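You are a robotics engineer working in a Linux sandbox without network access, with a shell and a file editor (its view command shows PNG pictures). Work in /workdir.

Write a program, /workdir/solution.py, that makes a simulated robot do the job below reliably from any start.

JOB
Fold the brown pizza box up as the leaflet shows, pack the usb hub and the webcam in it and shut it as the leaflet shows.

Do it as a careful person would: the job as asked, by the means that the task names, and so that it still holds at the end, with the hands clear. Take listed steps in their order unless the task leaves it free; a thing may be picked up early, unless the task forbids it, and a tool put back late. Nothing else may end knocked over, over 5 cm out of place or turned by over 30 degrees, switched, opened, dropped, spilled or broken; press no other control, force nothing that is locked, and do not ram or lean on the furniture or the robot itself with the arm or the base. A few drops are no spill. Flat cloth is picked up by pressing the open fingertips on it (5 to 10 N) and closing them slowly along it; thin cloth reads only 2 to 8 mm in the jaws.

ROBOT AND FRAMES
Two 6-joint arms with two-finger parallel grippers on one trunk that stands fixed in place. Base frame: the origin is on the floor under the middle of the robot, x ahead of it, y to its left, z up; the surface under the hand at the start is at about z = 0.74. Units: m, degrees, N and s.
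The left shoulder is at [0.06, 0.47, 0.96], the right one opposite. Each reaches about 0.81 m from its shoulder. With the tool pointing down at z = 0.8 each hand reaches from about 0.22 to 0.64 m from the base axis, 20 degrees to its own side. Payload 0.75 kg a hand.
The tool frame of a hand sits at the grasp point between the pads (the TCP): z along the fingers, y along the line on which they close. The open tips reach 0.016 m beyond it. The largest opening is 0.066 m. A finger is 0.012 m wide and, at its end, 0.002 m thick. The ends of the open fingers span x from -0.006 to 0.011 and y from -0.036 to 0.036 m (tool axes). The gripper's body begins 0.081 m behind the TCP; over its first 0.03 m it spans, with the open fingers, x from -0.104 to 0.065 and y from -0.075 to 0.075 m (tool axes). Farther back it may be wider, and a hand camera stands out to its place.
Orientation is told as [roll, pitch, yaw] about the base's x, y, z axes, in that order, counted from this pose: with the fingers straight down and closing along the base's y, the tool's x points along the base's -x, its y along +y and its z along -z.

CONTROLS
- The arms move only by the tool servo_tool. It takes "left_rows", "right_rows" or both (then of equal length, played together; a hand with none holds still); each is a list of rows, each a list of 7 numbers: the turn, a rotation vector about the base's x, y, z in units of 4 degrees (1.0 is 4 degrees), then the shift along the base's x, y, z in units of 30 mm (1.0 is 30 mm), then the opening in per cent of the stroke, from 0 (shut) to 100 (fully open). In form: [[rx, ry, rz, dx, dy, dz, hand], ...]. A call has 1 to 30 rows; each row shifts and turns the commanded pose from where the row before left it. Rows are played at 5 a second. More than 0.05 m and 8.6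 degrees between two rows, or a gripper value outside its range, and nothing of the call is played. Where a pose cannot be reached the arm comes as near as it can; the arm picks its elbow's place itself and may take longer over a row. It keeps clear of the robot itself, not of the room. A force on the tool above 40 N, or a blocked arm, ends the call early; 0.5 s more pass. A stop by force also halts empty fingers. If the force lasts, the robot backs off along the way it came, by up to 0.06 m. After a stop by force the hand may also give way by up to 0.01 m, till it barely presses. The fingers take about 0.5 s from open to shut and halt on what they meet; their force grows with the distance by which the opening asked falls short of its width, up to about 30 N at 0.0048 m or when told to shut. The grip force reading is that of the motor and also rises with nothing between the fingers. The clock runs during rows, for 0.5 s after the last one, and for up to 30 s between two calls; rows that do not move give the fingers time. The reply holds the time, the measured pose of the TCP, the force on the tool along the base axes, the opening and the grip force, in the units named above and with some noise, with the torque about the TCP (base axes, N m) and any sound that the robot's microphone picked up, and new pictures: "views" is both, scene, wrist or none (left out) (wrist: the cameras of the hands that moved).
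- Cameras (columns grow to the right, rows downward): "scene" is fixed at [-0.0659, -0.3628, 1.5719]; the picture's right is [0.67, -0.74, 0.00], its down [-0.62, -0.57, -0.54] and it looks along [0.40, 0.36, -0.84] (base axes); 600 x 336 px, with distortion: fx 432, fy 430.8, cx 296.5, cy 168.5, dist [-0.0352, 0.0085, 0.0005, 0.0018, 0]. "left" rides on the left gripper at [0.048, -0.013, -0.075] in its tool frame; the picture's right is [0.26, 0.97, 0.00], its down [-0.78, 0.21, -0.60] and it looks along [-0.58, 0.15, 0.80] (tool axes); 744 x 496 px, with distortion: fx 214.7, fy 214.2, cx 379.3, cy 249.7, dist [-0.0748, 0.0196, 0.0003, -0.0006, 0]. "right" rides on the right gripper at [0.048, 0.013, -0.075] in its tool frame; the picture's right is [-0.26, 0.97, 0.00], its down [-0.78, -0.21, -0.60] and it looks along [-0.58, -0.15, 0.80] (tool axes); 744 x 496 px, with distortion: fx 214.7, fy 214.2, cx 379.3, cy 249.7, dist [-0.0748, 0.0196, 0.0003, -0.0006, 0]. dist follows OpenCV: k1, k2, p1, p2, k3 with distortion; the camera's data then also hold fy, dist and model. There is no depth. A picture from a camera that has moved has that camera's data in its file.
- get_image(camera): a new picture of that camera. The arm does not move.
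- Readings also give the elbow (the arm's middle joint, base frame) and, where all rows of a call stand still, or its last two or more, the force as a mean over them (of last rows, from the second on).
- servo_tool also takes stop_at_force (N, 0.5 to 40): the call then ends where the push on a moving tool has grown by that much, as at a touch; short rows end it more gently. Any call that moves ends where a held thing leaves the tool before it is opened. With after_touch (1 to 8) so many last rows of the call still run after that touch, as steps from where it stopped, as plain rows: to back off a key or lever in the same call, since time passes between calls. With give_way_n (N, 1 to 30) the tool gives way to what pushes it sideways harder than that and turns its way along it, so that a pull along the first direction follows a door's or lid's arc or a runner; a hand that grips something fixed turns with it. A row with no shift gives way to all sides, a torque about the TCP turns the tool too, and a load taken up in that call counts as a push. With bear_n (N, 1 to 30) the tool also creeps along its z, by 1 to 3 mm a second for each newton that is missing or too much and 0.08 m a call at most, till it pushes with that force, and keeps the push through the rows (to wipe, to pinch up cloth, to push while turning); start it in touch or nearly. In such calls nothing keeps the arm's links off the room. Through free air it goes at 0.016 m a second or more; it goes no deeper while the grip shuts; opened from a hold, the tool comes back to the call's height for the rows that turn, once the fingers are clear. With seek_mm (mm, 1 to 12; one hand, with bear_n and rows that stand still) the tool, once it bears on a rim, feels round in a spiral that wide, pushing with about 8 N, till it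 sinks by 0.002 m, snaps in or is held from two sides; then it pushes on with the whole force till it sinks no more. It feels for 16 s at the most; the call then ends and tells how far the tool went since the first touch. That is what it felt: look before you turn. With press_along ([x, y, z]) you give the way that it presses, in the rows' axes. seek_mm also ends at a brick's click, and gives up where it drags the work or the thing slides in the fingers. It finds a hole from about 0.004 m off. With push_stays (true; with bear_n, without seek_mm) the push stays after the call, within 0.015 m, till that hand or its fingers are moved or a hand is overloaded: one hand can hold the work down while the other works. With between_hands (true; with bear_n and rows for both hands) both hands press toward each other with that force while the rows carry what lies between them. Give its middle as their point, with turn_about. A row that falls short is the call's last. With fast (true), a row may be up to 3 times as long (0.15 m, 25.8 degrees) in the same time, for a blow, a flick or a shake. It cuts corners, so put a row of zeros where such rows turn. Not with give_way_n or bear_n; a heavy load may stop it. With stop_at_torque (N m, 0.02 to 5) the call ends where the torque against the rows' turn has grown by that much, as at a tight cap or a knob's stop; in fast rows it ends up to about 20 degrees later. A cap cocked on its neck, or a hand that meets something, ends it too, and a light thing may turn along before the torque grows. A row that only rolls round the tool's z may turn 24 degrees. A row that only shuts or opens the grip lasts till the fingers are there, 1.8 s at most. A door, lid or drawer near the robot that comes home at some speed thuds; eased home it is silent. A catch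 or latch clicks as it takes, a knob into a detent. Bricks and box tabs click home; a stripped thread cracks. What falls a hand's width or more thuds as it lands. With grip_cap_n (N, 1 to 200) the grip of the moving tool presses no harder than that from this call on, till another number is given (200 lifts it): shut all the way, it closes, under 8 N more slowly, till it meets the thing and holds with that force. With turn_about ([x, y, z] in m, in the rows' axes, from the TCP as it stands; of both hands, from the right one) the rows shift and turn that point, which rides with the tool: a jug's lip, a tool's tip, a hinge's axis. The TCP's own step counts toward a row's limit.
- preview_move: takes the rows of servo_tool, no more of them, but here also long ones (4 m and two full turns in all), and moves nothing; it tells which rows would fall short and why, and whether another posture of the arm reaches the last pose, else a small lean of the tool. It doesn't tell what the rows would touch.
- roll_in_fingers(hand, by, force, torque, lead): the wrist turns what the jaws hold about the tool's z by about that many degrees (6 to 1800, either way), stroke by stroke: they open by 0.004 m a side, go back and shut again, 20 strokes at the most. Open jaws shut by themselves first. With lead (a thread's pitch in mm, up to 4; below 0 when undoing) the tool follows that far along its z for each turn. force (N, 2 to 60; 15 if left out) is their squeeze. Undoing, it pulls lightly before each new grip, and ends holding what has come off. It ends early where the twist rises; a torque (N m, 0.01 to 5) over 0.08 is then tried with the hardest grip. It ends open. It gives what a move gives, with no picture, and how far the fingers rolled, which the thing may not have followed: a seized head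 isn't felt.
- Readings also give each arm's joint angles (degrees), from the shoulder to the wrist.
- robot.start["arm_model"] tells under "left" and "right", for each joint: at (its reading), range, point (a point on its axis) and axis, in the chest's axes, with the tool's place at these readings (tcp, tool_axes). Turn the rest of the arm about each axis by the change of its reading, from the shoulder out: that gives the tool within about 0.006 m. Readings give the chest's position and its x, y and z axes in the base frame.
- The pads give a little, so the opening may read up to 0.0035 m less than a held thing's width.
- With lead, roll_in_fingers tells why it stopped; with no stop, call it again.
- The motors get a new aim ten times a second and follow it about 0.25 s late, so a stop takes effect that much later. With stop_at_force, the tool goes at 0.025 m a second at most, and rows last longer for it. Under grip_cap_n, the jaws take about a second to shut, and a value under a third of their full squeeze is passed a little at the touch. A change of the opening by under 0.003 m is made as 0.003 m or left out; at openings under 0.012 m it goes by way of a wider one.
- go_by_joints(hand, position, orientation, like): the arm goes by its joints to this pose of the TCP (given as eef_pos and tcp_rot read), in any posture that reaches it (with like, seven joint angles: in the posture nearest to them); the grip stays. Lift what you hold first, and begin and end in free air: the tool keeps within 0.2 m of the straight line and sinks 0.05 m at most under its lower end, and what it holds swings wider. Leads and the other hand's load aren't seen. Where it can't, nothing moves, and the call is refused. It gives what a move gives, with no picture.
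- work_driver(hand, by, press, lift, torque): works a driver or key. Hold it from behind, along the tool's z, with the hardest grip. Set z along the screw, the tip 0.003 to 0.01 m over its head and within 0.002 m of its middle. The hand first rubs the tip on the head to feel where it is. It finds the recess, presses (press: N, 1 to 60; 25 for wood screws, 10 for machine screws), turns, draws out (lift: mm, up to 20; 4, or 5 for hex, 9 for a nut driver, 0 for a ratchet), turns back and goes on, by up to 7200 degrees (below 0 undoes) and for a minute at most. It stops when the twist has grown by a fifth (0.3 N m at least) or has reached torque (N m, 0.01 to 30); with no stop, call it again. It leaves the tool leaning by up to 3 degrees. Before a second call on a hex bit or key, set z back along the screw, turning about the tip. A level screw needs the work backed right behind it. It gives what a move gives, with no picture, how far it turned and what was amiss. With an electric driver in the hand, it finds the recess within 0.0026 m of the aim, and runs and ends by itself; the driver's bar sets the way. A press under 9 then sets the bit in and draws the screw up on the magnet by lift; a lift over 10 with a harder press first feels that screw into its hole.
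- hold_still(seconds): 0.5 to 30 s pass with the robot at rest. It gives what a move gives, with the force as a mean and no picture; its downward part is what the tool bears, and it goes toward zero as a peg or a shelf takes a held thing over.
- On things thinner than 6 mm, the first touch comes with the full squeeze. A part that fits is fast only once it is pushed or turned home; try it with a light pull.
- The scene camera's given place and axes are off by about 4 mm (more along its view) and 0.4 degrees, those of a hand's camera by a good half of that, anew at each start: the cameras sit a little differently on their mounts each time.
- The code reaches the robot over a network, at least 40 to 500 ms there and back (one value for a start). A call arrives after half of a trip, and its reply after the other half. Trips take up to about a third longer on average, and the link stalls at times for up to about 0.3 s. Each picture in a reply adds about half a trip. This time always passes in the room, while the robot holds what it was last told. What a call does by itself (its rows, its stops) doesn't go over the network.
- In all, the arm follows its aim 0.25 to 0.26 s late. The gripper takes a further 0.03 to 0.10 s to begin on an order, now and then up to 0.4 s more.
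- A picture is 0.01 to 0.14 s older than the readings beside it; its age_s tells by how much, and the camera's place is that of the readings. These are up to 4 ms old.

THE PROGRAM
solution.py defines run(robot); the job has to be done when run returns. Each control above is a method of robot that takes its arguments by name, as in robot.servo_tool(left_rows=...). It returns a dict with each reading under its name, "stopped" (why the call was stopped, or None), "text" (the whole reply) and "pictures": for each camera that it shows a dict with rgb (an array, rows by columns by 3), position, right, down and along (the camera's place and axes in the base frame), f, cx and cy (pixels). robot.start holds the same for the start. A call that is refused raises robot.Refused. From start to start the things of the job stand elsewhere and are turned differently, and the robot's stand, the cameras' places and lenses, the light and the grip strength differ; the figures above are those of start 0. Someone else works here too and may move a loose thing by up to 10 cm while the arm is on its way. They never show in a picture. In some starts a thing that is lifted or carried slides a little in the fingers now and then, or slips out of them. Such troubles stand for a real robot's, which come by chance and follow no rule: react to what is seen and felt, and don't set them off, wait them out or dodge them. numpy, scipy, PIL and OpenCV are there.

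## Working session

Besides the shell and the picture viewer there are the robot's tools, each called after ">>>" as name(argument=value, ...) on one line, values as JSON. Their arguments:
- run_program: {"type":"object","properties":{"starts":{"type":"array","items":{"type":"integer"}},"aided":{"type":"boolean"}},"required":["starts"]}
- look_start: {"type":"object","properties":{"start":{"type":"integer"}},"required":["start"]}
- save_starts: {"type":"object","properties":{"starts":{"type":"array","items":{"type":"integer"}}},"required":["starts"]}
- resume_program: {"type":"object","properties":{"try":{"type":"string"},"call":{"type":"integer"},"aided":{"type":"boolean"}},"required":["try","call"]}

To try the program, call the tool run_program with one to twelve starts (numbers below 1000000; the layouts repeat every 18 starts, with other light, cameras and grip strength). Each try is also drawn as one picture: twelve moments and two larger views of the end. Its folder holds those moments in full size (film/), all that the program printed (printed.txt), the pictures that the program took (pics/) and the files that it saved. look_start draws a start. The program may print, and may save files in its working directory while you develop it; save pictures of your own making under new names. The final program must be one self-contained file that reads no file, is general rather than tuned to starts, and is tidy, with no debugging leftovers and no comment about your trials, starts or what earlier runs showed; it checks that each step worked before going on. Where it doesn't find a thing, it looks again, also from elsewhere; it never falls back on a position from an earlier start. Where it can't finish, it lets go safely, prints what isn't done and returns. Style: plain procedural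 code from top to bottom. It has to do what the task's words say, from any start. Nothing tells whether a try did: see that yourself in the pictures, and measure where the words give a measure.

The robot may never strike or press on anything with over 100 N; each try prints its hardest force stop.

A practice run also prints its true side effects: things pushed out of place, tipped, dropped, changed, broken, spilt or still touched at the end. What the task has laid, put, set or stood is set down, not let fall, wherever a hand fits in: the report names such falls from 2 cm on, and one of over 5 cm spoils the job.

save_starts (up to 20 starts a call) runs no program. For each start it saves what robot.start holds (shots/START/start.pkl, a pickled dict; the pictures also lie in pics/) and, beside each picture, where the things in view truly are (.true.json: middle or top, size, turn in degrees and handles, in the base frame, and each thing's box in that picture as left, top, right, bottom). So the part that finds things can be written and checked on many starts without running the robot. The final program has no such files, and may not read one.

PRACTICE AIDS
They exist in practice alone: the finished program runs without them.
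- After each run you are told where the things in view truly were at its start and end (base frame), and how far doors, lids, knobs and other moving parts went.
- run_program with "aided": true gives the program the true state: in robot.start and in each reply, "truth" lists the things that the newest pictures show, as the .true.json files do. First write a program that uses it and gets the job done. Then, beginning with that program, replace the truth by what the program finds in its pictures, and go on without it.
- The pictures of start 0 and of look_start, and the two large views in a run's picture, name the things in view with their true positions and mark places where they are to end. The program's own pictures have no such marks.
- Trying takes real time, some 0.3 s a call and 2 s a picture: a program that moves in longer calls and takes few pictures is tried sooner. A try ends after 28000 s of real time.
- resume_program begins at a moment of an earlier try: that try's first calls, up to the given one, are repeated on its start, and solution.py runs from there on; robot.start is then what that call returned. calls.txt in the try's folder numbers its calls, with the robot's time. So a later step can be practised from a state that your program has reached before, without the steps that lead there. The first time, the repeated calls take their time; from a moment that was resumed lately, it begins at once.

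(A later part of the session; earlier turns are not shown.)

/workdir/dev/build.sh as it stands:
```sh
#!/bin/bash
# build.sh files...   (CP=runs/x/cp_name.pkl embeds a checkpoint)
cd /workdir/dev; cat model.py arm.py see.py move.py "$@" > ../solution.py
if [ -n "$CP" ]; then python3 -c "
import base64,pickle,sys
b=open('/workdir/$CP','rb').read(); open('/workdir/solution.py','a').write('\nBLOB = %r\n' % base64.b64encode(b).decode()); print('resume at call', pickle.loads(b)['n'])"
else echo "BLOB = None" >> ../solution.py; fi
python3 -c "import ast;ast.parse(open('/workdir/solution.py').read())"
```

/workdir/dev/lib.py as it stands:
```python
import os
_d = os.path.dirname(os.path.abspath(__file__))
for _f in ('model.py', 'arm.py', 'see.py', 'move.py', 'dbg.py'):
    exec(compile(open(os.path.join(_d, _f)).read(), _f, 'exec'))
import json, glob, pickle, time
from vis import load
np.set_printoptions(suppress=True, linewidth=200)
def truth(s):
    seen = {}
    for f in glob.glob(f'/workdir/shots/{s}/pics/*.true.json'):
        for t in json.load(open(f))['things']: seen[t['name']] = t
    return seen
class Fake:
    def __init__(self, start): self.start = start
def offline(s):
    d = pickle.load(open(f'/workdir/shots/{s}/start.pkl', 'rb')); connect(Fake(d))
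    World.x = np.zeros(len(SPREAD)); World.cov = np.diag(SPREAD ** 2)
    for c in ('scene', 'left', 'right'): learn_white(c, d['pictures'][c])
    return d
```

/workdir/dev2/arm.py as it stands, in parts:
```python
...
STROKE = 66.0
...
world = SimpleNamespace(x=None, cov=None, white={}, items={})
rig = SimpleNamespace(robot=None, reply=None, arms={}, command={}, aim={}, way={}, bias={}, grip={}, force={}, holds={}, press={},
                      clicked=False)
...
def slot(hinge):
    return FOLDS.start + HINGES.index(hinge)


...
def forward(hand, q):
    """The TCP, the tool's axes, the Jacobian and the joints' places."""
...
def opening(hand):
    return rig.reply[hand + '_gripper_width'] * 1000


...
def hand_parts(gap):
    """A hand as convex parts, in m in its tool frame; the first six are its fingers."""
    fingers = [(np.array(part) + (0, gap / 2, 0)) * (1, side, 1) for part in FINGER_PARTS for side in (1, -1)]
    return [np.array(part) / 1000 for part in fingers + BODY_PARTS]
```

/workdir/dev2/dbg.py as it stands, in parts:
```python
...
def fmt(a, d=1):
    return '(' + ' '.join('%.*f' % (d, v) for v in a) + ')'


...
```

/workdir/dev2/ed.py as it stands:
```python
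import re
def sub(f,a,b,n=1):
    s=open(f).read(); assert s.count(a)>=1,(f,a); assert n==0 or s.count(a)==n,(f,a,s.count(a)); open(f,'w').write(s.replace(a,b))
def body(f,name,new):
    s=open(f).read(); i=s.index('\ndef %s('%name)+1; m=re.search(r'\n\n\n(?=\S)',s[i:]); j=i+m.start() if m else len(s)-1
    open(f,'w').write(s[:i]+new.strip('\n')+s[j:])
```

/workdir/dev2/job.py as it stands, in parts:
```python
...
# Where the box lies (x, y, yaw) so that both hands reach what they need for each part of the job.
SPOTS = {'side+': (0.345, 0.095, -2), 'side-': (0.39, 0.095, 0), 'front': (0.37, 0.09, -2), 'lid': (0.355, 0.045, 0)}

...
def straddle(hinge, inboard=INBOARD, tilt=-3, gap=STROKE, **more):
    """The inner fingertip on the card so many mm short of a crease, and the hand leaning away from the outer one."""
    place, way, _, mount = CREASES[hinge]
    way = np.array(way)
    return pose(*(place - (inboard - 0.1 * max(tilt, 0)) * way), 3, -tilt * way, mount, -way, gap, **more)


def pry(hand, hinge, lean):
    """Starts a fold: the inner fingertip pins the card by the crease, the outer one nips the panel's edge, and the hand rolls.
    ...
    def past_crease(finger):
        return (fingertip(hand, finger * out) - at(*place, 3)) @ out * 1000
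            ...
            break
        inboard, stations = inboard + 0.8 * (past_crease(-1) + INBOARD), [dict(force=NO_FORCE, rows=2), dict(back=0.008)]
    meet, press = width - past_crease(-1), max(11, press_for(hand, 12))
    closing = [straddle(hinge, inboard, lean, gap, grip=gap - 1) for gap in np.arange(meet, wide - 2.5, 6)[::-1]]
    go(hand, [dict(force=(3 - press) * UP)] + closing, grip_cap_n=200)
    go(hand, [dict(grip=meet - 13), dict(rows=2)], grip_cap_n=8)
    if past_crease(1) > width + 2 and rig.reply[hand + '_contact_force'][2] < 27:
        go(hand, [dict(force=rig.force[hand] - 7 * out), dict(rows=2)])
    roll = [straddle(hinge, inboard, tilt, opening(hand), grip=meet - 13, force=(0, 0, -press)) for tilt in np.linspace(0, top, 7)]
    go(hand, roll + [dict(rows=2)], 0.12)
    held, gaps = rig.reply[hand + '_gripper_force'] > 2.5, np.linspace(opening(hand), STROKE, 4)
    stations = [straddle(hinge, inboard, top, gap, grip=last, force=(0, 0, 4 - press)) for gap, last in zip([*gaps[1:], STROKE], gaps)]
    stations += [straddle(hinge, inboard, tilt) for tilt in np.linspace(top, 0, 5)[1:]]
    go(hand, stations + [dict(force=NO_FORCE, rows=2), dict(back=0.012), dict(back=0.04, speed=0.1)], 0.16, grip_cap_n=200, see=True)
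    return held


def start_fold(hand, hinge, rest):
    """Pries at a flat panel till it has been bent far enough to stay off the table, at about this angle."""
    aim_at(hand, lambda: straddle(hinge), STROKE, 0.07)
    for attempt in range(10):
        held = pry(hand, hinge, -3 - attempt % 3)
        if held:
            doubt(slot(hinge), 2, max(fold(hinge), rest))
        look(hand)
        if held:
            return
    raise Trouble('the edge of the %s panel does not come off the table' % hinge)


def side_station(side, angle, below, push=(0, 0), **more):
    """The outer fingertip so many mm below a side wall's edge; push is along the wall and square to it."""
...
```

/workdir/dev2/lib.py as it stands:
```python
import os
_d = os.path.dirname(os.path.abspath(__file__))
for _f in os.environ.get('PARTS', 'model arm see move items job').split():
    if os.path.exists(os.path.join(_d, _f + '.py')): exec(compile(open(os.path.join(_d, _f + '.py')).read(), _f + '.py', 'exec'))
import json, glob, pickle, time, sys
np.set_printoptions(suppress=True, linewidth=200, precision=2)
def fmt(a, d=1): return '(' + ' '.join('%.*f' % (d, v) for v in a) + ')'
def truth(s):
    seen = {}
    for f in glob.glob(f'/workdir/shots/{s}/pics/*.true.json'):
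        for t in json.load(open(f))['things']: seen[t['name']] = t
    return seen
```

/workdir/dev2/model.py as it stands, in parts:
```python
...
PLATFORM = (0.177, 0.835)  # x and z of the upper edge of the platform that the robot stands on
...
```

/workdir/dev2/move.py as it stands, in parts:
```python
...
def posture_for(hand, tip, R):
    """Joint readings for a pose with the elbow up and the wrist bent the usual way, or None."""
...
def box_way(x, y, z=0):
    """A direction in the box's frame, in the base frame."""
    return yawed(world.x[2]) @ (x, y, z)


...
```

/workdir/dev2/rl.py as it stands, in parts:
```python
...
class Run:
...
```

```bash
cd /workdir/dev2; sed -n 318,384p job.py; cat build.sh; cat items.py
```

```text
def tuck_back_ears():
    hold_tray('front', 28, 18)
    tuck_ear('left', 'bear+')
    tuck_ear('left', 'bear-')


# ---------------------------------------------------------------- the front wall


def curl():
    return fold('top') + fold('inner')


def on_inner_wall(front, curled, radius):
    """A point (Y, Z) on the outer face of the inner wall, with the front wall and its roll folded by these angles."""
    wall, top, inner = (heading(180 - angle) for angle in (front, front + curled / 2, front + curled))
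    return (-81.5, 1.5) + 51.1 * wall + 6.7 * top + radius * inner + 1.5 * heading(270 - front - curled)


def front_station(point, lean, gap, finger, **more):
    """The right hand with its near (-1) or far (+1) fingertip at a point (Y, Z) before the front wall."""
    return pose(-4, *point, (0, -lean), (1, 0), (0, finger), gap, **more)


def raise_front():
    """Slips the near fingertip under the inner wall, and lifts it and the front wall on the ramp of its pad."""
    ramp, edge = heading(125), on_inner_wall(fold('front'), curl(), 48.7)
    slack = min((edge[1] - 2.5) / ramp[1], 20)
    start = front_station(edge - slack * ramp - (10, 0), 30, 46, -1)
    settle('right', start, box_way(0, -0.006, 0.002))
    path = [front_station(on_inner_wall(f, curl() + 0.3 * f, 48.7) - slack * ramp + (2, 0), 30, 46, -1) for f in range(0, 81, 8)]
    go('right', [start] + path + [dict(rows=3)], 0.05)
    go_free('right', path[:4:-1] + [dict(shift=box_way(0, -0.025)), dict(back=0.03)], 0.08, see=True)
    look('right', front=40, top=4, inner=10)


def roll_station(curled):
    """The far fingertip on the inner wall, and from a curl of 60 degrees on the near one behind the front wall."""
    point, lean = on_inner_wall(89, curled, 42), np.interp(curled, (60, 100, 150), (35, 24, 0))
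    gap = min(STROKE, (point[0] - np.interp(curled, (50, 85, 130), (-98, -88, -85))) / math.cos(math.radians(lean)))
    return front_station(point, lean, gap, 1, force=(0, 0, -4 * max(0, heading(curled)[1])))


def seat_tabs():
    """Pinches the rolled wall, eases the grip and draws the inner layer down till the tabs click into their slots."""
    go('right', [front_station((-78, 11), 0, 0, 1, force=NO_FORCE, rows=3), dict(rows=3)], 0.04)
    for out, down in ((10, 10), (12, 14), (14, 17)):
        if opening('right') > 11 and not rig.clicked:
            go('right', [dict(force=5 * UP, grip=0, rows=3), dict(rows=3)])
        for force in (box_way(0, -out), box_way(0, -out, -down)):
            if not rig.clicked:
                go('right', [dict(force=force, grip=8.3, rows=3), dict(rows=2)])
    leave_wall()
    loosen(BOX, (0.005, 0.005, 1))
    if rig.clicked:
        doubt([slot('front'), slot('top'), slot('inner')], 1, (90, 81, 98))
        look('right')
    else:
        go_free('right', [dict(shift=box_way(0, -0.05, 0.02))], see=True)
        look(*ERRORS, front=90, top=82, inner=98)


def roll_front():
    """The far fingertip rolls the inner wall over and down while the near one backs the front wall."""
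    front, curled = fold('front'), curl()
#!/bin/bash
# build.sh ['python settings'] ; CP=runs/x/cp_N.pkl embeds a checkpoint ; FINAL=1 leaves dbg out
cd /workdir/dev2; cat model.py arm.py see.py move.py items.py job.py > ../solution.py
if [ -z "$FINAL" ]; then cat dbg.py >> ../solution.py; echo "$1" >> ../solution.py
if [ -n "$CP" ]; then python3 -c "
import base64,pickle,glob
b=open(glob.glob('/workdir/$CP')[0],'rb').read(); open('/workdir/solution.py','a').write('\nBLOB = %r\n' % base64.b64encode(b).decode()); print('resume at call', pickle.loads(b)['dbg']['n'])"
else echo "BLOB = None" >> ../solution.py; fi; fi
python3 -c "import ast;ast.parse(open('/workdir/solution.py').read())"


# ---------------------------------------------------------------- the things to pack

# Length, width and height in m, and the X of each one's place in the box.
ITEMS = {'usb hub': ((0.090, 0.034, 0.017), 27), 'webcam': ((0.074, 0.030, 0.019), -27)}
LOOKOUTS = [(0.36, -0.14, 0.98), (0.49, -0.17, 0.97), (0.30, -0.2, 0.97), (0.38, -0.28, 1.0), (0.33, -0.02, 0.97)]


def shade(view):
    """How light each pixel is, as a share of the brightest surfaces in its picture."""
    return view['light'] / np.percentile(view['light'], 92)


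def likeness(view, name, strict):
    """How much each pixel has this item's colour (+1) or not (-1): teal for the hub, dark grey for the webcam."""
    red, green, blue = np.moveaxis(view['balanced'], -1, 0)
    teal = (np.minimum(green, blue) - red) / (view['light'] + 15)
    if name == 'usb hub':
        like = np.minimum((teal - 0.11 - 0.2 * strict) / 0.07, (blue / (green + 1) - 0.75) / 0.1)
    else:
        like = np.minimum((0.58 - 0.3 * strict - shade(view)) / 0.08, (0.18 - np.maximum(teal, view['tint'] / (view['light'] + 8))) / 0.07)
    return cv2.morphologyEx(np.clip(like, -1, 1).astype(np.float32), cv2.MORPH_CLOSE, np.ones((5, 5))) * view['open']


def footprint(name, spot, margin=0.0):
    """Points that cover an item at this x, y and yaw."""
    length, width, _ = ITEMS[name][0]
    grid = np.array(np.meshgrid(np.linspace(-1, 1, 11) * (length / 2 + margin), np.linspace(-1, 1, 5) * (width / 2 + margin)))
    return grid.reshape(2, -1).T @ yawed(spot[2])[:2, :2].T + spot[:2]


def in_box_frame(points):
    return (points - world.x[:2]) @ yawed(world.x[2])[:2, :2] * 1000


def floor_under(spot):
    return TABLE + CARD * (np.abs(in_box_frame(np.array(spot[:2]))).max() < 80)


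def outline_item(view, like, name, spot):
    """Refines an item's x, y and yaw till its outline holds the most of what looks like it."""
    cam, (length, width, height) = true_camera(view), ITEMS[name][0]
    corners = np.array(block(-length / 2, length / 2, -width / 2, width / 2, 0.001, height - 0.001))

    def misfit(change):
        uv = project(cam, corners @ yawed(spot[2] + change[2]).T + (*(spot[:2] + change[:2] / 1000), floor_under(spot)))
        mask = np.zeros(like.shape, np.uint8)
        cv2.fillConvexPoly(mask, cv2.convexHull(np.round(uv * 16).astype(np.int32)), 255, cv2.LINE_AA, 4)
        return -float(np.vdot(mask, like))
    best = minimize(misfit, np.zeros(3), method='Nelder-Mead', options=dict(initial_simplex=np.r_[np.zeros((1, 3)), 4 * np.eye(3)], maxfev=90))
    return spot + best.x * (0.001, 0.001, 1)


def on_top(view, image, name, spot):
    """An image's values on the top of an item, and how far each of them is from its middle."""
    points = footprint(name, spot, -0.005)
    uv = project(true_camera(view), np.c_[points, np.full(len(points), floor_under(spot) + ITEMS[name][0][2])])
    return sample(image, uv), np.linalg.norm(points - spot[:2], axis=1)


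def has_ring(view, spot):
    """Whether a dark thing at this spot is lighter in its middle, as the webcam is round its lens."""
    light, distance = on_top(view, view['light'], 'webcam', spot)
    return np.percentile(light[distance < 0.016], 80) > 1.15 * np.median(light[distance >= 0.016]) + 6


def patches(view, like, name, bridge):
    """The patches with an item's colour that have about its size, with gaps bridged: how badly each fits, and its x, y and yaw."""
    step, (length, width, height) = 0.002, ITEMS[name][0]
    flat = (table_map(view, like, TABLE + 0.6 * height, step) > 0.2).astype(np.uint8)
    flat = cv2.morphologyEx(cv2.morphologyEx(flat, cv2.MORPH_CLOSE, np.ones((bridge, bridge))), cv2.MORPH_OPEN, np.ones((3, 3)))
    for patch in cv2.findContours(flat, cv2.RETR_LIST, cv2.CHAIN_APPROX_NONE)[0]:
        corners = cv2.boxPoints(cv2.minAreaRect(patch))[:, ::-1] * step - (0, 0.5)
        short, long = sorted(np.diff(corners[:3], axis=0), key=np.linalg.norm)
        size = np.array([np.linalg.norm(long) / length, np.linalg.norm(short) / width])
        x, y = corners.mean(0)
        filled = cv2.contourArea(patch) * step ** 2 / max(size.prod() * length * width, 1e-9)
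        if 0.8 < size[0] < 1.4 and 0.7 < size[1] < 1.8 and filled > 0.65 and 0.16 < x < 0.72 and abs(y) < 0.42:
            yield np.abs(size - 1.05).sum() - 2 * filled, np.array([x, y, math.degrees(math.atan2(long[1], long[0]))])


def spot_item(view, name, near=None):
    """Where a picture shows an item, as x, y and yaw, or None. Where it is expected, a glare may hide a good part of it."""
    maps = [likeness(view, name, strict) for strict in (0, 0.5, 1)]
    found = [(misfit + bridge, spot, like) for like in maps for bridge in (5, 15) for misfit, spot in patches(view, like, name, bridge)]
    for _, spot, like in sorted(found, key=lambda patch: patch[0]) + [(0, near, maps[0])] * (near is not None):
        spot = outline_item(view, like, name, spot)
        if np.mean(on_top(view, like, name, spot)[0] > 0) > 0.5 and (name == 'usb hub' or has_ring(view, spot)):
            return spot
    return None


def find_item(name):
    """Looks for an item with the right hand's camera from one place after another, and with the scene camera."""
    for lookout in LOOKOUTS:
        hover('right', lookout, (1, 0, 0), see=True)
        for camera in ('right', 'scene'):
            spot = spot_item(views_of(camera)[0], name)
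            if spot is not None:
                world.items[name] = spot
                return
    raise Trouble('the %s is not to be seen' % name)


def clears_platform(tip, R):
    points = tip + (np.concatenate(hand_parts(STROKE)) - TIP) @ R.T
    return np.max(points[:, ::2] - PLATFORM, axis=1).min() > 0.012


def grasp_at(spot, hold):
    """The station for an item at a spot; hold is the hand's lean along it and across it, and a turn by 0 or 180 degrees."""
    lean, slant, flip = hold
    R = yawed(spot[2] + flip) @ axes_of((*np.tan(np.radians([lean, slant])), -1), (1, 0, 0))
    return dict(tip=np.array([*spot[:2], floor_under(spot) + 0.004 + 0.016 * abs(math.tan(math.radians(slant)))]), axes=R)


def can_grasp(spot, hold):
    station = grasp_at(spot, hold)
    postures = [posture_for('right', station['tip'] + lift * UP, station['axes']) for lift in (0, 0.08)]
    return clears_platform(station['tip'], station['axes']) and all(q is not None and q[2] > 0.45 and abs(q[5]) < 2.9 for q in postures)


def choose_hold(spot, goal):
    """The most upright hold that works for taking an item and for setting it down, with the mount away from the shoulder if it can be."""
    outward = heading(spot[2]) @ (spot[:2] - rig.arms['right'].points[1, :2]) > 0
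    for slant, lean, flip in itertools.product((0, 7, -7, 14, -14, 20, -20), (10, 22), (0, 180) if outward else (180, 0)):
        if can_grasp(spot, (lean, slant, flip)) and can_grasp(goal, (lean, slant, 0)):
            return lean, slant, flip
    raise Trouble('an item lies out of reach')


def pick(name, goal):
    """Takes an item with the right hand, looking again on the way down. Gives the hold, or None if it missed."""
    width, steady = ITEMS[name][0][1] * 1000, 0
    for _ in range(8):
        spot = world.items[name]
        hold = choose_hold(spot, goal)
        station = grasp_at(spot, hold)
        above = UP * (0.035 if steady else 0.085)
        rise = UP * max(0, TABLE + above[2] - aimed_tip('right')[0][2])
        go_free('right', [dict(shift=rise), dict(station, shift=above, swing=True, grip=width + 24)], see=True)
        seen = spot_item(views_of('right')[0], name, spot)
        if seen is None:
            go_free('right', [dict(shift=0.05 * UP)])
            find_item(name)
        else:
            world.items[name] = seen
        steady = (steady + 1) * (seen is not None and np.linalg.norm(seen[:2] - spot[:2]) < (0.006 if steady else 0.02))
        if steady == 2:
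            station = grasp_at((*seen[:2], spot[2] + (seen[2] - spot[2] + 90) % 180 - 90), hold)
            go('right', [dict(station, shift=0.022 * UP), station, dict(rows=1)], 0.05)
            go('right', [dict(grip=0), dict(rows=3)], grip_cap_n=15)
            return hold if 12 < opening('right') < width + 5 else None
    raise Trouble('the %s does not stay in its place' % name)


def let_go():
    go_free('right', [dict(grip=max(opening('right') + 12, 30), rows=3), dict(shift=0.03 * UP, speed=0.06), dict(shift=0.055 * UP)],
            grip_cap_n=200, see=True)


def bring(name, goal, there):
    """Carries an item to a spot and sets it down, till a look shows that it is there; goal is a function of the estimate."""
    for _ in range(5):
        if there(world.items[name]):
            return
        hold = pick(name, goal())
        if hold is not None:
            station = grasp_at(goal(), (*hold[:2], 0))
            height = 0.07 if floor_under(goal()) > TABLE else 0.035
            go_free('right', [dict(shift=0.015 * UP, speed=0.05), dict(shift=(height - 0.015) * UP), dict(station, shift=height * UP, swing=True)], see=True)
            if opening('right') > 12:
                look('right')
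                go_free('right', [dict(grasp_at(goal(), (*hold[:2], 0)), shift=0.022 * UP)], 0.08)
            if opening('right') > 12:
                go('right', [grasp_at(goal(), (*hold[:2], 0)), dict(rows=1)], 0.04)
        let_go()
        seen = spot_item(look('right')[0], name, world.items[name] if hold is None else goal())
        if seen is None:
            find_item(name)
        else:
            world.items[name] = seen
    if not there(world.items[name]):
        raise Trouble('the %s could not be moved' % name)


def in_the_way(name, spot):
    """Whether an item lies where the blank will be slid, or where the right hand works before it."""
    points, via = footprint(name, spot, 0.012), turning_spot(SPOTS['side+'])
    for x, y, yaw in [*np.linspace(world.x[BOX], via, 5), *np.linspace(via, SPOTS['side+'], 4), SPOTS['side-'], SPOTS['front']]:
        local = (points - (x, y)) @ yawed(yaw)[:2, :2]
        if np.any(label_at(*local.T) >= 0):
            return True
    return bool(np.any((np.abs(local[:, 0] - 0.01) < 0.03) & (local[:, 1] > -0.23)))


def free_spot(name):
    """The roomiest spot near by on the bare table where an item is not in the way."""
    bare = 0
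    for lookout in LOOKOUTS[:3]:
        hover('right', lookout, (1, 0, 0), see=True)
        view = views_of('right')[0]
        bare = np.maximum(bare, table_map(view, ((shade(view) > 0.6) & (np.ptp(view['balanced'], axis=2) < 0.15 * view['light'])) * view['open']))
    bare = cv2.medianBlur((bare > 0.5).astype(np.uint8), 3)

    def cells(points):
        return np.round((points + (0, 0.5)) / 0.004).astype(np.int32)
    cv2.fillConvexPoly(bare, cv2.convexHull(cells(footprint(name, world.items[name], 0.016))[:, ::-1].copy()), 1)
    room = cv2.distanceTransform(bare, cv2.DIST_L2, 5) * 0.004
    spots = [np.array([x, y, 0]) for x in np.arange(0.28, 0.53, 0.01) for y in np.arange(-0.27, -0.11, 0.01)]
    choices = [(min(room[tuple(cells(footprint(name, s)).T)].min(), 0.035) + 0.05 * s[1], k) for k, s in enumerate(spots)
               if not in_the_way(name, s + (0, 0.008, 0))]
    if not choices or max(choices)[0] < 0:
        raise Trouble('there is no room for the %s' % name)
    return spots[max(choices)[1]]


def make_room():
    for name in ITEMS:
        find_item(name)
    for name in sorted(ITEMS, key=lambda name: world.items[name][1]):
        if in_the_way(name, world.items[name]):
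            goal = free_spot(name)
            bring(name, lambda: goal, lambda spot: not in_the_way(name, spot))


def packed(name, spot):
    """Whether an item lies in the box, clear of the wings, the flap and the other item's place."""
    x, y = in_box_frame(footprint(name, spot)).T
    x = x * np.sign(ITEMS[name][1])
    return x.min() > -2 and x.max() < 66 and y.min() > -63 and y.max() < 70


def pack():
    park('left')
    for name, (_, x) in ITEMS.items():
        find_item(name)
        bring(name, lambda: np.array([*at(x, -3, 0)[:2], world.x[2] + 90]), lambda spot: packed(name, spot))
```

```bash
cd /workdir/dev2; cat /tmp/s.py; python3 /tmp/s.py 074_start36 2>&1 | head -30; cat rl.py | head -60
```

```text
import sys; sys.path.insert(0,'/workdir/dev2')
from rl import *
for name in sys.argv[1:]:
    R=Run(name)
    for e in R.log:
        if e['kind']=='move' and (e['reply']['stopped'] or 'out of reach' in e['reply']['text']):
            print(name,e['call'],e['where'][-30:],e['reply']['text'].split('\n')[-1][:200],fmt(e['reply'][list(e['hands'])[0]+'_eef_pos'],3))
074_start36 52 raise_sides/stand_up/lift_side chest axes: [[1.0, 0.0, 0.0002], [0.0, 1.0, 0.0], [-0.0002, 0.0, 1.0]] (0.262 0.147 0.774)
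074_start36 74 raise_sides/stand_up/lift_side chest axes: [[1.0, 0.0, 0.0002], [0.0, 1.0, 0.0], [-0.0002, 0.0, 1.0]] (0.260 0.150 0.776)
074_start36 97 raise_sides/stand_up/lift_side chest axes: [[1.0, 0.0, 0.0003], [0.0, 1.0, 0.0001], [-0.0003, -0.0001, 1.0]] (0.259 0.149 0.775)
"""run-log access: from rl import *; R=Run('066_start3'); R.views(entry) restores the state and gives the views"""
import sys; sys.path.insert(0,'/workdir/dev2')
import lib; from lib import *
import zlib
from PIL import Image
class Run:
    def __init__(s,name):
        s.dir=sorted(glob.glob(f'/workdir/runs/{name}*'))[0]; d=pickle.load(open(s.dir+'/log.pkl','rb')); s.log=d['log']; s.d=d; s.crc=None; s.use()
    def use(s):
        rig.arms={h:read_chain(s.d['start'],h) for h in HANDS}; world.white=s.d['white']
    def file(s,v):
        if s.crc is None:
            c=s.dir+'/crc.pkl'
            if not os.path.exists(c): pickle.dump({zlib.crc32(np.ascontiguousarray(np.array(Image.open(f).convert('RGB'))).tobytes()):f for f in glob.glob(s.dir+'/pics/*.png')},open(c,'wb'))
            s.crc=pickle.load(open(c,'rb'))
        return s.crc[v['crc']]
    def views(s,e):
        s.use(); rig.reply=e['reply']
        world.x,world.cov=(e['before'][0].copy(),e['before'][1].copy()) if 'before' in e else (e['x'].copy(),np.diag(SPREAD**2))
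        return [prepare(v['name'],dict(v,rgb=np.array(Image.open(s.file(v)).convert('RGB')))) for v in e['views']]
    def look(s,n): return next(e for e in s.log if e['kind']=='look' and e['n']==n)
    def moves(s,a,b):
        s.use()
        for e in s.log:
            if not a<=e['call']<=b: continue
            if e['kind']=='move':
                rig.reply=e['reply']; world.x=e['x']; o='#%d %s %.0f'%(e['call'],e['where'][-20:],e['reply']['clock'])
                for h,v in e['hands'].items():
                    t,R=tip_now(h); ta,Ra=tip_at(h,v['aim']); B=yawed(world.x[2]).T
                    o+=' %s tip%s off%s rot%s F%s/%s w%.1f'%(h[0],fmt(B@(t-at(0,0,0))*1000,0),fmt(B@(t-ta)*1000,0),fmt(np.degrees(B@rotvec(R@Ra.T)),1),fmt(B@e['reply'][h+'_contact_force'],0),fmt(B@v['force'],0),opening(h))
                print(o,*[l[:40] for l in e['reply']['text'].split('\n') if 'heard' in l],(e['reply']['stopped'] or '')[:60])
            elif e['kind']=='look':
                t=e['truth']; print('   L%d %s %.2f/%d box%s%s'%(e['n'],''.join(v['name'][0] for v in e['views']),*e['result'],fmt(e['x'][:3]*(1000,1000,1),0),fmt(np.array(t['box'])[[0,1,3,4]]*(1000,1000,1,1),0) if 'box' in t else ''),
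                    ' '.join('%s %.0f/%.0f'%(h,e['x'][slot(h)],t.get(h,np.nan)) for h in HINGES if h in e['args'] or abs(t.get(h,np.nan)-e['x'][slot(h)])>5))
            else:
                t=e['truth'].get(e['name']); print('   item',e['name'],e['views'][0]['name'],None if e['spot'] is None else fmt(e['spot']*(1000,1000,1),0),t and fmt(np.array(t)*(1000,1000,1000,1,1),0),s.file(e['views'][0])[-13:])
def draw(view,colour=(0,255,0)):
    im=np.ascontiguousarray(view['rgb'][...,::-1]).copy(); im=np.clip(im*(190/world.white[view['name']][::-1]),0,255).astype(np.uint8)
    im[view['open']<.5]=im[view['open']<.5]//2+np.array([40,0,0],np.uint8)
    e=match_edges(true_camera(view),frames_now(),3)
    for uv,k,s in zip(e.uv,e.kind,e.sure): cv2.circle(im,tuple(int(round(a)) for a in uv),2 if k==0 else 1,(0,255,0) if s>.5 else (0,0,255),-1)
    return im
def show(ims,cols=2,w=640):
    ims=[cv2.resize(i,(w,w*2//3),interpolation=cv2.INTER_AREA) for i in ims]; ims+=[ims[0]*0]*(-len(ims)%cols)
    cv2.imwrite('/workdir/my/a.png',np.vstack([np.hstack(ims[i:i+cols]) for i in range(0,len(ims),cols)]))
if __name__=='__main__':
    R=Run(sys.argv[1])
    if sys.argv[2]=='L':
        ims=[]
        for n in sys.argv[3:]:
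            e=R.look(int(n)); vs=R.views(e); world.x=e['x']; ims+=[draw(v) for v in vs]
        show(ims)
    else: R.moves(int(sys.argv[2]),int(sys.argv[3]))
```

```bash
cd /workdir/dev2; cat arm.py; cat dbg.py
```

```text
# ---------------------------------------------------------------- the arms and what is known

HANDS = ('left', 'right')
JOINTS = [0, 1, 3, 4, 5, 6]
TIP = np.array([0.004, 0.0, 0.016])
STROKE = 66.0
FINGER_PARTS = [block(-1, 9.5, -0.3, 1.5, 16.6) + block(-13, 16.5, 2, 15.5, -19),
                block(-13, 16.5, 2, 16, -19) + block(-19, 23, 3, 27, -24) + block(-28, 30, 3, 30, -52),
                block(-28, 30, 0, 30, -52) + block(-20, 20, -3, 26, -76)]
BODY_PARTS = [block(-20, 20, -74, 74, -98, -77), block(-42, 25, -25, 25, -225, -97),
              block(-120, -40, -24, 24, -138, -93), block(20, 66, -27, 27, -92, -68)]

# One estimate holds the box's x, y and yaw, its folds, and the errors of the arms and the scene camera.
# An arm's errors: joint zeros, turn and shift of its shoulder, of the camera on its mount, and a local rest.
BOX, FOLDS = slice(0, 3), slice(3, 17)
ERRORS = {'left': slice(17, 41), 'right': slice(41, 65), 'scene': slice(65, 71)}
HAND_SPREAD = np.array([0.02, 0.03, 0.03, 0.04, 0.04, 0.04] + [0.012] * 3 + [0.006] * 3
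                       + [0.004] * 3 + [0.002] * 3 + [0.003] * 3 + [0.0007] * 3)
SPREAD = np.r_[np.zeros(17), HAND_SPREAD, HAND_SPREAD, [0.007] * 3, [0.004] * 3]

world = SimpleNamespace(x=None, cov=None, white={}, items={})
rig = SimpleNamespace(robot=None, reply=None, arms={}, command={}, aim={}, way={}, bias={}, grip={}, force={}, holds={}, press={},
                      clicked=False)


def doubt(index, spread, value=None):
    """Forgets what is known of some entries of the estimate, but for a value and its spread."""
    index = np.arange(len(world.x))[index]
    world.cov[index, :] = 0
    world.cov[:, index] = 0
    world.cov[index, index] = np.square(spread)
    if value is not None:
        world.x[index] = value


def loosen(index, spread):
    index = np.arange(len(world.x))[index]
    world.cov[index, index] += np.square(spread)


def slot(hinge):
    return FOLDS.start + HINGES.index(hinge)


def fold(hinge):
    return world.x[slot(hinge)]


def frames_now(**folds):
    return panel_frames(world.x[BOX], dict(zip(HINGES, world.x[FOLDS]), **folds))


def read_chain(start, hand):
    """The joints of one arm in the base frame; joint angles are in radians."""
    model, chest, axes = start['arm_model'][hand], np.array(start['chest position']), np.array(start['chest axes'], float)
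    joint_axes = np.array(model['axis'])[JOINTS] @ axes
    return SimpleNamespace(zero=np.radians(model['at'])[JOINTS], limits=np.radians(model['range'])[JOINTS],
                           points=np.array(model['point'])[JOINTS] @ axes + chest,
                           axes=joint_axes / np.linalg.norm(joint_axes, axis=1)[:, None],
                           tcp=np.array(model['tcp']) @ axes + chest,
                           tool=Rotation.from_matrix((np.array(model['tool_axes']) @ axes).T).as_matrix())


def forward(hand, q):
    """The TCP, the tool's axes, the Jacobian and the joints' places."""
    arm = rig.arms[hand]
    R, p, axes, points = np.eye(3), np.zeros(3), [], []
    for axis, point, angle in zip(arm.axes, arm.points, q - arm.zero):
        axes.append(R @ axis)
        points.append(p + R @ point)
        R = R @ spin(axis, angle)
        p = points[-1] - R @ point
    tcp = p + R @ arm.tcp
    axes, points = np.array(axes), np.array(points)
    return tcp, R @ arm.tool, np.r_[np.cross(axes, tcp - points).T, axes.T], points


def inverse(hand, p, R, q):
    """Joint angles near q for this pose, and how far (m) they miss it."""
    for _ in range(40):
        tcp, axes, J, _ = forward(hand, q)
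        miss = np.r_[p - tcp, 0.2 * rotvec(R @ axes.T)]
        if np.linalg.norm(miss) < 5e-5:
            break
        J = J * np.array([1, 1, 1, 0.2, 0.2, 0.2])[:, None]
        step = np.linalg.solve(J.T @ J + 1e-5 * np.eye(6), J.T @ miss)
        q = np.clip(q + step * min(1, 0.4 / np.abs(step).max()), *rig.arms[hand].limits.T)
    return q, np.linalg.norm(miss)


def read_pose(hand):
    turn = Rotation.from_euler('xyz', rig.reply[hand + '_tcp_rot'], degrees=True).as_matrix()
    return np.array(rig.reply[hand + '_eef_pos'], float), turn @ np.diag([-1.0, 1.0, -1.0])


def read_joints(hand):
    return inverse(hand, *read_pose(hand), np.radians(rig.reply[hand + '_joint angles'])[JOINTS])[0]


def opening(hand):
    return rig.reply[hand + '_gripper_width'] * 1000


def true_tool(hand, q):
    """Where the TCP truly is at these joint readings, the tool's axes and the Jacobian."""
    shoulder, e = rig.arms[hand].points[1], world.x[ERRORS[hand]]
    p, R, J, _ = forward(hand, q + e[:6])
    stand = from_rotvec(e[6:9])
    return shoulder + stand @ (p - shoulder) + e[9:12] + e[21:24], from_rotvec(e[18:21]) @ stand @ R, J


def hand_parts(gap):
    """A hand as convex parts, in m in its tool frame; the first six are its fingers."""
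    fingers = [(np.array(part) + (0, gap / 2, 0)) * (1, side, 1) for part in FINGER_PARTS for side in (1, -1)]
    return [np.array(part) / 1000 for part in fingers + BODY_PARTS]


# ================================================================ development only
import pickle, zlib, base64, traceback, time, sys
DBG = SimpleNamespace(n=0, looks=0, truth={}, last={}, log=[], start=None, depth=0, post=None, step=0, stale=set(), cpu=0)
PARTS = {'front wall': 'front', 'wall top': 'top', 'inner wall': 'inner', 'back wall': 'back', 'lid': 'lid', 'lid flap': 'flap',
         'right side': 'side+', 'left side': 'side-', 'right front ear': 'fear+', 'left front ear': 'fear-',
         'right back ear': 'bear+', 'left back ear': 'bear-', 'right lid wing': 'wing+', 'left lid wing': 'wing-'}


def fmt(a, d=1):
    return '(' + ' '.join('%.*f' % (d, v) for v in a) + ')'


def in_box(p):
    return yawed(world.x[2]).T @ (p - at(0, 0, 0)) * 1000


def true_state(reply):
    out, t = {}, reply.get('truth') or []
    for thing in (t['things'] if isinstance(t, dict) else t):
        n = thing['name'][16:]
        if thing['name'].startswith('brown pizza box') and n in PARTS: out[PARTS[n]] = thing['now']
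        if thing['name'] in ITEMS: out[thing['name']] = (*thing['centre'], thing['yaw'], thing.get('tilt', 0))
        if thing['name'] == 'brown pizza box': out['box'] = (*thing['centre'], thing['yaw'], thing['tilt'])
    return out


def where():
    return '/'.join(f.name for f in traceback.extract_stack() if f.name in globals() and f.name not in ('run', 'persist', 'where', 'play', 'go', 'go_free', 'estimate', 'look', 'job', 'approach', 'hover', 'spot_item', 'go_both', 'main'))[-46:]


class Counted:
    def __init__(self, robot):
        self.robot, self.start, self.Refused = robot, robot.start, robot.Refused
        DBG.truth = true_state(robot.start)

    def __getattr__(self, name):
        def call(**kw):
            try:
                r = getattr(self.robot, name)(**kw)
            except self.Refused as e:
                print('!! refused', str(e)[:200]); raise
            DBG.n += 1
            if name != 'get_image': DBG.truth = {}
            if r.get('pictures'): DBG.truth = dict(DBG.truth, **true_state(r))
            if name != 'get_image':
                DBG.log.append(dict(kind='move', call=DBG.n, where=where(), reply={k: v for k, v in r.items() if k not in ('pictures', 'truth')}, x=world.x.copy(),
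                                    hands={h: dict(aim=rig.aim[h], force=rig.force[h], grip=rig.grip[h]) for h in HANDS if h + '_rows' in kw}))
                if r.get('stopped') and 'left the tool' not in r['stopped']: pass
                for l in r['text'].split('\n'):
                    if 'heard' in l and ('thud' in l or VERBOSE): print('   #%d' % DBG.n, l[:100])
            return r
        return call


def slim(views):
    return [dict({k: w for k, w in v.items() if k not in ('rgb', 'balanced', 'tint', 'light', 'open', 'card', 'q', 'mount')}, crc=zlib.crc32(np.ascontiguousarray(v['rgb']).tobytes())) for v in views]


def readings():
    return {k: v for k, v in rig.reply.items() if k not in ('pictures', 'truth', 'text')}


_estimate, _look, _spot_item, _back_off, _persist = estimate, look, spot_item, back_off, persist


def estimate(views, moved=None, searched=False, **expected):
    before, t0 = (world.x.copy(), world.cov.copy()), time.process_time()
    result = _estimate(views, moved, searched, **expected)
    DBG.looks += 1; DBG.cpu += time.process_time() - t0
    DBG.log.append(dict(kind='look', call=DBG.n, n=DBG.looks, where=where(), before=before, x=world.x.copy(), truth=DBG.truth, views=slim(views), reply=readings(),
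                        args=dict(moved=moved, searched=searched, **expected), result=result))
    if result[0] <= LOST and result[1] >= 25 or searched and DBG.step: print(' ? #%d L%d %s %s share %.2f/%d%s' % (DBG.n, DBG.looks, where()[-16:], ''.join(v['name'][0] for v in views), *result, ' searched' * searched))
    return result


def look(*cameras, moved=None, **expected):
    views = _look(*cameras, moved=moved, **expected)
    t, notes = DBG.truth, []
    for h in HINGES:
        if h in t and h in expected and abs(t[h] - fold(h)) > (5 if h != 'top' else 9) or h in t and abs(t[h] - fold(h)) > 12:
            if abs(DBG.last.get(h, 0) - (t[h] - fold(h))) > 8 and not ('ear' in h and t[h] < 0): notes.append('%s %.0f T%.0f%s' % (h, fold(h), t[h], '' if h in expected else '~'))
            DBG.last[h] = t[h] - fold(h)
            if GUARD and abs(t[h] - fold(h)) > GUARD: doubt(slot(h), 1.5, t[h])
        elif h in t: DBG.last[h] = 0
    if 'box' in t and (np.hypot(*(world.x[:2] - t['box'][:2])) > 0.018 or abs(world.x[2] - t['box'][3]) > 3 or t['box'][4] > 2):
        notes.append('box %s TRUE %s' % (fmt(world.x[:3] * (1000, 1000, 1), 0), fmt(np.array(t['box']) * (1000, 1000, 1000, 1, 1), 0)))
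        if GUARD and np.hypot(*(world.x[:2] - t['box'][:2])) > 0.02: doubt(BOX, (0.003, 0.003, 1), (*t['box'][:2], t['box'][3]))
    if notes: print(' ! #%d L%d %s %s' % (DBG.n, DBG.looks, where().split('/')[-1], '; '.join(notes)))
    if VERBOSE and expected: print('   #%d L%d %s %s' % (DBG.n, DBG.looks, where()[-20:], ' '.join('%s %.0f/%.0f' % (h, fold(h), t.get(h, np.nan)) for h in expected)))
    return views


def spot_item(view, name, near=None):
    spot, t = _spot_item(view, name, near), DBG.truth.get(name)
    DBG.log.append(dict(kind='item', call=DBG.n, where=where(), name=name, x=world.x.copy(), truth=DBG.truth, views=slim([view]), reply=readings(), spot=spot, near=near))
    if t and spot is not None and (np.hypot(*(spot[:2] - t[:2])) > 0.02 or abs((spot[2] - t[3] + 90) % 180 - 90) > 6 or t[4] > 3) or VERBOSE > 1:
        print(' ! #%d %s %s %s TRUE %s' % (DBG.n, name, view['name'], None if spot is None else fmt(spot * (1000, 1000, 1), 0), t and fmt(np.array(t) * (1000, 1000, 1000, 1, 1), 0)))
    return spot


def back_off():
    print('!! #%d TROUBLE' % DBG.n, str(sys.exc_info()[1])[:100], '@', '/'.join(f.name for f in traceback.extract_tb(sys.exc_info()[2]))[-70:])
    if STOP_AT_TROUBLE: raise SystemExit
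    _back_off()


def checkpoint(name):
    state = dict(dbg={k: getattr(DBG, k) for k in ('n', 'looks', 'start', 'step')}, world=vars(world),
                 rig={k: v for k, v in vars(rig).items() if k not in ('robot', 'reply', 'arms')}, reply=readings())
    pickle.dump(state, open('cp_%s.pkl' % name, 'wb'))


def persist(step, hinges):
    DBG.step = [s[1] for s in STEPS].index(step)
    checkpoint(DBG.step); n, k = DBG.n, len(DBG.log)
    if DBG.step > LAST_STEP: raise SystemExit
    _persist(step, hinges)
    seen = {}
    for e in DBG.log[k:]:
        if e['kind'] == 'look': seen.update(e['truth'])
    pries = sum(1 for e in DBG.log[k:] if e['kind'] == 'look' and e['where'].endswith('start_fold') and not e['args']['searched'])
    print('%d %s #%d-%d %s%s' % (DBG.step, step.__name__[:9], n, DBG.n, ' '.join('%s %.0f/%.0f' % (h, fold(h), seen.get(h, np.nan)) for h in hinges), ' pries %d' % pries if pries else ''))


job = run


def run(robot):
    try:
        if BLOB:
            state = pickle.loads(base64.b64decode(BLOB))
            vars(DBG).update(state['dbg']); vars(world).update(state['world']); vars(rig).update(state['rig'])
            rig.arms = {h: read_chain(DBG.start, h) for h in HANDS}
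            rig.robot, rig.reply = Counted(robot), dict(state['reply'], **{k: v for k, v in robot.start.items() if k != 'pictures'})
            for _, step, hinges in STEPS[DBG.step:]: persist(step, hinges)
        else:
            DBG.start = {k: robot.start[k] for k in ('arm_model', 'chest position', 'chest axes')}
            job(Counted(robot))
    except SystemExit:
        pass
    except Exception:
        print(traceback.format_exc()[-900:])
    print('cpu %.0f of %.0f' % (DBG.cpu, time.process_time()))
    pickle.dump(dict(start=DBG.start, log=DBG.log, white=world.white), open('log.pkl', 'wb'))


GUARD, VERBOSE, STOP_AT_TROUBLE, LAST_STEP = 8, 0, False, 99
```

```bash
cd /workdir/dev2; cat > /tmp/r1.py <<'E'
import sys; sys.path.insert(0,'/workdir/dev2')
from rl import *
R=Run('074_start36')
for e in R.log:
    if e['kind']=='move' and e['call'] in (52,74,97):
        print([l for l in e['reply']['text'].split('\n') if 'reach' in l]); print(e['reply']['left_eef_pos'],e['reply']['left_tcp_rot'])
        rig.reply=e['reply']; world.x=e['x']
        for a in (9,20,30,40):
            s=side_station('side-',a,8,shift=0.006*box_way(-1,0))
            q=posture_for('left',s['tip']+s['shift'],s['axes']); print(a,fmt(forward('left',q)[0],3),fmt(s['tip'],3), fmt(forward('left',q)[1][:,2],3))
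# read TCP at the lift start in all recent runs
import glob,os
for d in sorted(glob.glob('/workdir/runs/07[234]_start*')):
    try: R=Run(os.path.basename(d))
    except Exception as x: continue
    out=[]
    for e in R.log:
        if e['kind']=='move' and e['where'].endswith('lift_side') and e['x'][slot('side+')]>80:
            rig.reply=e['reply']; world.x=e['x']
            s=side_station('side-',9,8,shift=0.006*box_way(-1,0))
            q=posture_for('left',s['tip']+s['shift'],s['axes']); p,Rr=forward('left',q)[:2]
            pts=p+np.concatenate(hand_parts(STROKE))@Rr.T
            out.append('%.3f read %.3f clear %.3f'%(world.x[0],p[0],np.max(pts[:, ::2] - PLATFORM, axis=1).min())); break
    print(os.path.basename(d),out)
E
python3 /tmp/r1.py
```

```text
["left hand out of reach, approached as far as the arm can: row 4 (row 4: the arm would meet the robot's body; short by 0.004 m and 0.0 degrees)"]
[0.2623, 0.1473, 0.7743] [-8.7, 0.9, 89.5]
9 (0.264 0.147 0.760) (0.282 0.146 0.745) (0.159 -0.013 -0.987)
20 (0.267 0.147 0.770) (0.284 0.146 0.754) (0.160 -0.012 -0.987)
30 (0.271 0.147 0.777) (0.288 0.147 0.761) (0.134 -0.011 -0.991)
40 (0.277 0.148 0.783) (0.293 0.147 0.768) (0.108 -0.009 -0.994)
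["left hand out of reach, approached as far as the arm can: row 4 (row 4: the arm would meet the robot's body; short by 0.007 m and 0.0 degrees)"]
[0.2597, 0.15, 0.7761] [-8.8, 1.1, 89.0]
9 (0.262 0.149 0.760) (0.281 0.148 0.745) (0.159 -0.014 -0.987)
20 (0.265 0.149 0.770) (0.283 0.148 0.754) (0.160 -0.014 -0.987)
30 (0.269 0.150 0.777) (0.287 0.149 0.761) (0.134 -0.012 -0.991)
40 (0.275 0.150 0.783) (0.292 0.149 0.768) (0.108 -0.010 -0.994)
["left hand out of reach, approached as far as the arm can: row 4 (row 4: the arm would meet the robot's body; short by 0.007 m and 0.0 degrees)"]
[0.2589, 0.1492, 0.7748] [-8.3, 0.4, 88.5]
9 (0.262 0.148 0.760) (0.281 0.147 0.745) (0.158 -0.015 -0.987)
20 (0.264 0.148 0.770) (0.283 0.147 0.754) (0.159 -0.014 -0.987)
30 (0.269 0.149 0.777) (0.287 0.147 0.761) (0.133 -0.012 -0.991)
40 (0.274 0.149 0.783) (0.292 0.147 0.768) (0.107 -0.010 -0.994)
072_start19 ['0.386 read 0.273 clear 0.012']
072_start22 ['0.386 read 0.274 clear 0.011']
072_start26 ['0.382 read 0.273 clear 0.011']
072_start28 ['0.385 read 0.276 clear 0.008']
072_start33 ['0.384 read 0.268 clear 0.007']
072_start35 ['0.383 read 0.274 clear 0.013']
073_start30 ['0.387 read 0.270 clear 0.009']
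073_start34 ['0.383 read 0.268 clear 0.005']
073_start37 ['0.384 read 0.270 clear 0.009']
073_start46 ['0.385 read 0.274 clear 0.007']
073_start51 ['0.386 read 0.271 clear 0.010']
073_start53 ['0.384 read 0.276 clear 0.013']
074_start36 ['0.382 read 0.264 clear 0.002']
074_start39 ['0.388 read 0.273 clear 0.011']
074_start41 ['0.384 read 0.268 clear 0.008']
074_start42 ['0.386 read 0.273 clear 0.014']
074_start43 ['0.391 read 0.283 clear 0.017']
074_start53 ['0.383 read 0.277 clear 0.014']
```

```bash
cd /workdir/dev2; cat /tmp/t8.py; python3 /tmp/t8.py 074_start43 074_start41 074_start39 | cut -c1-220; python3 rl.py 074_start41 30 40 | cut -c1-250
```

```text
import sys; sys.path.insert(0,'/workdir/dev2')
from rl import *
for name in sys.argv[1:]:
    R=Run(name); groups=[]; cur=None
    for e in R.log:
        if e['kind']=='move' and e['where'].endswith('pry'):
            if cur is None: cur=[]; groups.append(cur)
            cur.append(e)
        elif e['kind']!='move' or not e['where'].endswith('pry'): cur=None
    out=name[4:]
    for g in groups:
        h=list(g[0]['hands'])[0]; world.x=g[0]['x']; rig.reply=g[0]['reply']; p=yawed(world.x[2]).T@(tip_now(h)[0]-at(0,0,0))*1000
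        hinge='inner' if h=='right' else 'flap' if p[1]>200 else 'side+' if p[0]>0 else 'side-'
        place,way,width,_=CREASES[hinge]; w=box_way(*way); c=at(*place,0); o=[]
        if len(g)<5: continue
        for e in g[1:-2]:
            if h not in e['hands']: continue
            rig.reply=e['reply']; o.append('%.0f'%((fingertip(h,w)-c)@w*1000-width))
        out+=' | %s z%.0f %s %s'%(hinge[::4]if 'side' in hinge else hinge[0],g[1]['reply'][h+'_contact_force'][2],','.join(o),'OK' if g[-2]['reply'][h+'_gripper_force']>2.5 else 'x')
    print(out[:330])
start43 | s+ z17 8,1,-2 OK | s- z24 9,6,1 OK | i z22 10,-1,-1 x | i z23 6,7,6,6 x | i z26 8,8,8 x | i z18 7,2,-0 OK | i z19 8,3,-1 OK | f z15 7,6,-0 OK
start41 | s+ z14 6,1,-0 OK | s- z16 8,8,-3 OK | i z12 9,5,-2 OK | f z20 7,4,1 OK
start39 | s+ z20 7,2,-1 OK | s- z16 7,5,2 OK | i z19 8,2,-1 OK | f z16 6,6,6,6 x | f z32 8,8,8 x | f z39 7,7,7 x | f z23 7,7,0 OK
#30 ank/hold_down/aim_at 70 l tip(-6 72 70) off(-6 -1 -2) rot(-0.2 1.6 -0.3) F(1 0 3)/(0 0 0) w54.0 
   L9 l 0.79/114 box(444 237 -20)(435 238 -20 0) 
#31 lace_blank/hold_down 73 l tip(-3 53 4) off(-3 -2 -1) rot(-0.0 0.1 -0.5) F(-4 -1 21)/(0 0 -12) w54.1 
   L10 l 0.83/62 box(444 237 -20)(435 238 -20 0) 
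#32 es/place_blank/slide 79 l tip(-78 -127 3) off(-14 -9 -1) rot(-0.0 0.6 -2.2) F(3 0 3)/(-2 -5 -13) w54.1 
   L11 l 0.46/64 box(327 99 -18)(313 109 -26 0) 
   L12 sl 0.95/213 box(323 105 -26)(313 109 -26 0) 
   L13 sl 0.96/213 box(321 109 -26)(313 109 -26 0) 
#34 es/place_blank/slide 83 l tip(10 39 3) off(-4 -2 -2) rot(0.0 0.4 -0.6) F(-8 3 9)/(5 -3 -12) w53.6 
   L14 l 0.89/52 box(330 96 -26)(320 101 -26 0) 
#35 es/place_blank/slide 85 l tip(-4 44 3) off(-4 2 -2) rot(0.1 -0.1 -0.1) F(8 -3 3)/(0 0 -12) w53.9 
#36 ank/hold_down/aim_at 88 r tip(37 -194 70) off(-3 1 2) rot(-0.4 0.9 0.5) F(2 7 -4)/(0 0 0) w54.3 
   L15 r 0.82/131 box(331 98 -26)(317 104 -26 0) 
#37 wing_blank/hold_down 90 r tip(40 -168 5) off(0 -3 0) rot(0.2 -0.1 0.4) F(-0 -7 23)/(0 0 -12) w54.1 
   L16 r 0.84/113 box(331 98 -26)(317 104 -26 0) 
#38 ce_blank/swing_blank 93 l tip(-4 46 3) off(-3 4 -2) rot(-0.0 0.1 -2.4) F(-4 1 1)/(0 0 -7) w54.0 r tip(65 -160 5) off(-5 -3 0) rot(-0.4 -0.3 -1.0) F(-0 -1 4)/(5 1 -11) w53.7 stopped in row 9 (right hand): the force on the tool passed 
#39 ff/back_off/try_move 94 l tip(-0 45 4) off(4 -1 1) rot(0.1 -1.2 -0.6) F(4 -0 -2)/(0 0 0) w66.0 
#40 ff/back_off/try_move 96 l tip(-3 55 43) off(2 0 0) rot(0.1 -0.5 0.2) F(7 -1 -5)/(0 0 0) w66.0 
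```

```bash
cd /workdir/dev2; cat > /tmp/e1.py <<'E'
import sys; sys.path.insert(0,'/workdir/dev2')
from ed import *
sub('job.py',"'side-': (0.39, 0.095, 0)","'side-': (0.40, 0.095, 0)")
sub('job.py',"""    Tells whether the edge stayed in the jaws.\"\"\"""","""    Tells whether the edge stayed in the jaws, and whether the outer fingertip stuck on the table short of it.\"\"\"""")
sub('job.py',"""    roll = [straddle(hinge, inboard, tilt, opening(hand), grip=meet - 13""","""    stuck = past_crease(1) > width + 3
    roll = [straddle(hinge, inboard, tilt, opening(hand), grip=meet - 13""")
sub('job.py',"""    return held

""","""    return held, stuck

""")
sub('job.py',"""    for attempt in range(10):
        held = pry(hand, hinge, -3 - attempt % 3)
""","""    lean = -3
    for _ in range(10):
        held, stuck = pry(hand, hinge, lean)
        lean = np.clip(lean + (0.8 if stuck else -0.7), -5.5, -1)
""")
E
python3 /tmp/e1.py; grep -n "stuck" job.py; ./build.sh 'GUARD=0; STOP_AT_TROUBLE=False'; python3 dry.py 0 5 2>&1 | tail -5
```

```text
157:    Tells whether the edge stayed in the jaws, and whether the outer fingertip stuck on the table short of it."""
177:    stuck = past_crease(1) > width + 3
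184:    return held, stuck
192:        held, stuck = pry(hand, hinge, lean)
193:        lean = np.clip(lean + (0.8 if stuck else -0.7), -5.5, -1)
0 calls 200 pics 75 time 590 u->(382 42 90) w->(328 42 90)
5 calls 217 pics 84 time 623 w->(300 -200 0) u->(450 -200 0) u->(382 42 90) w->(328 42 90)
```

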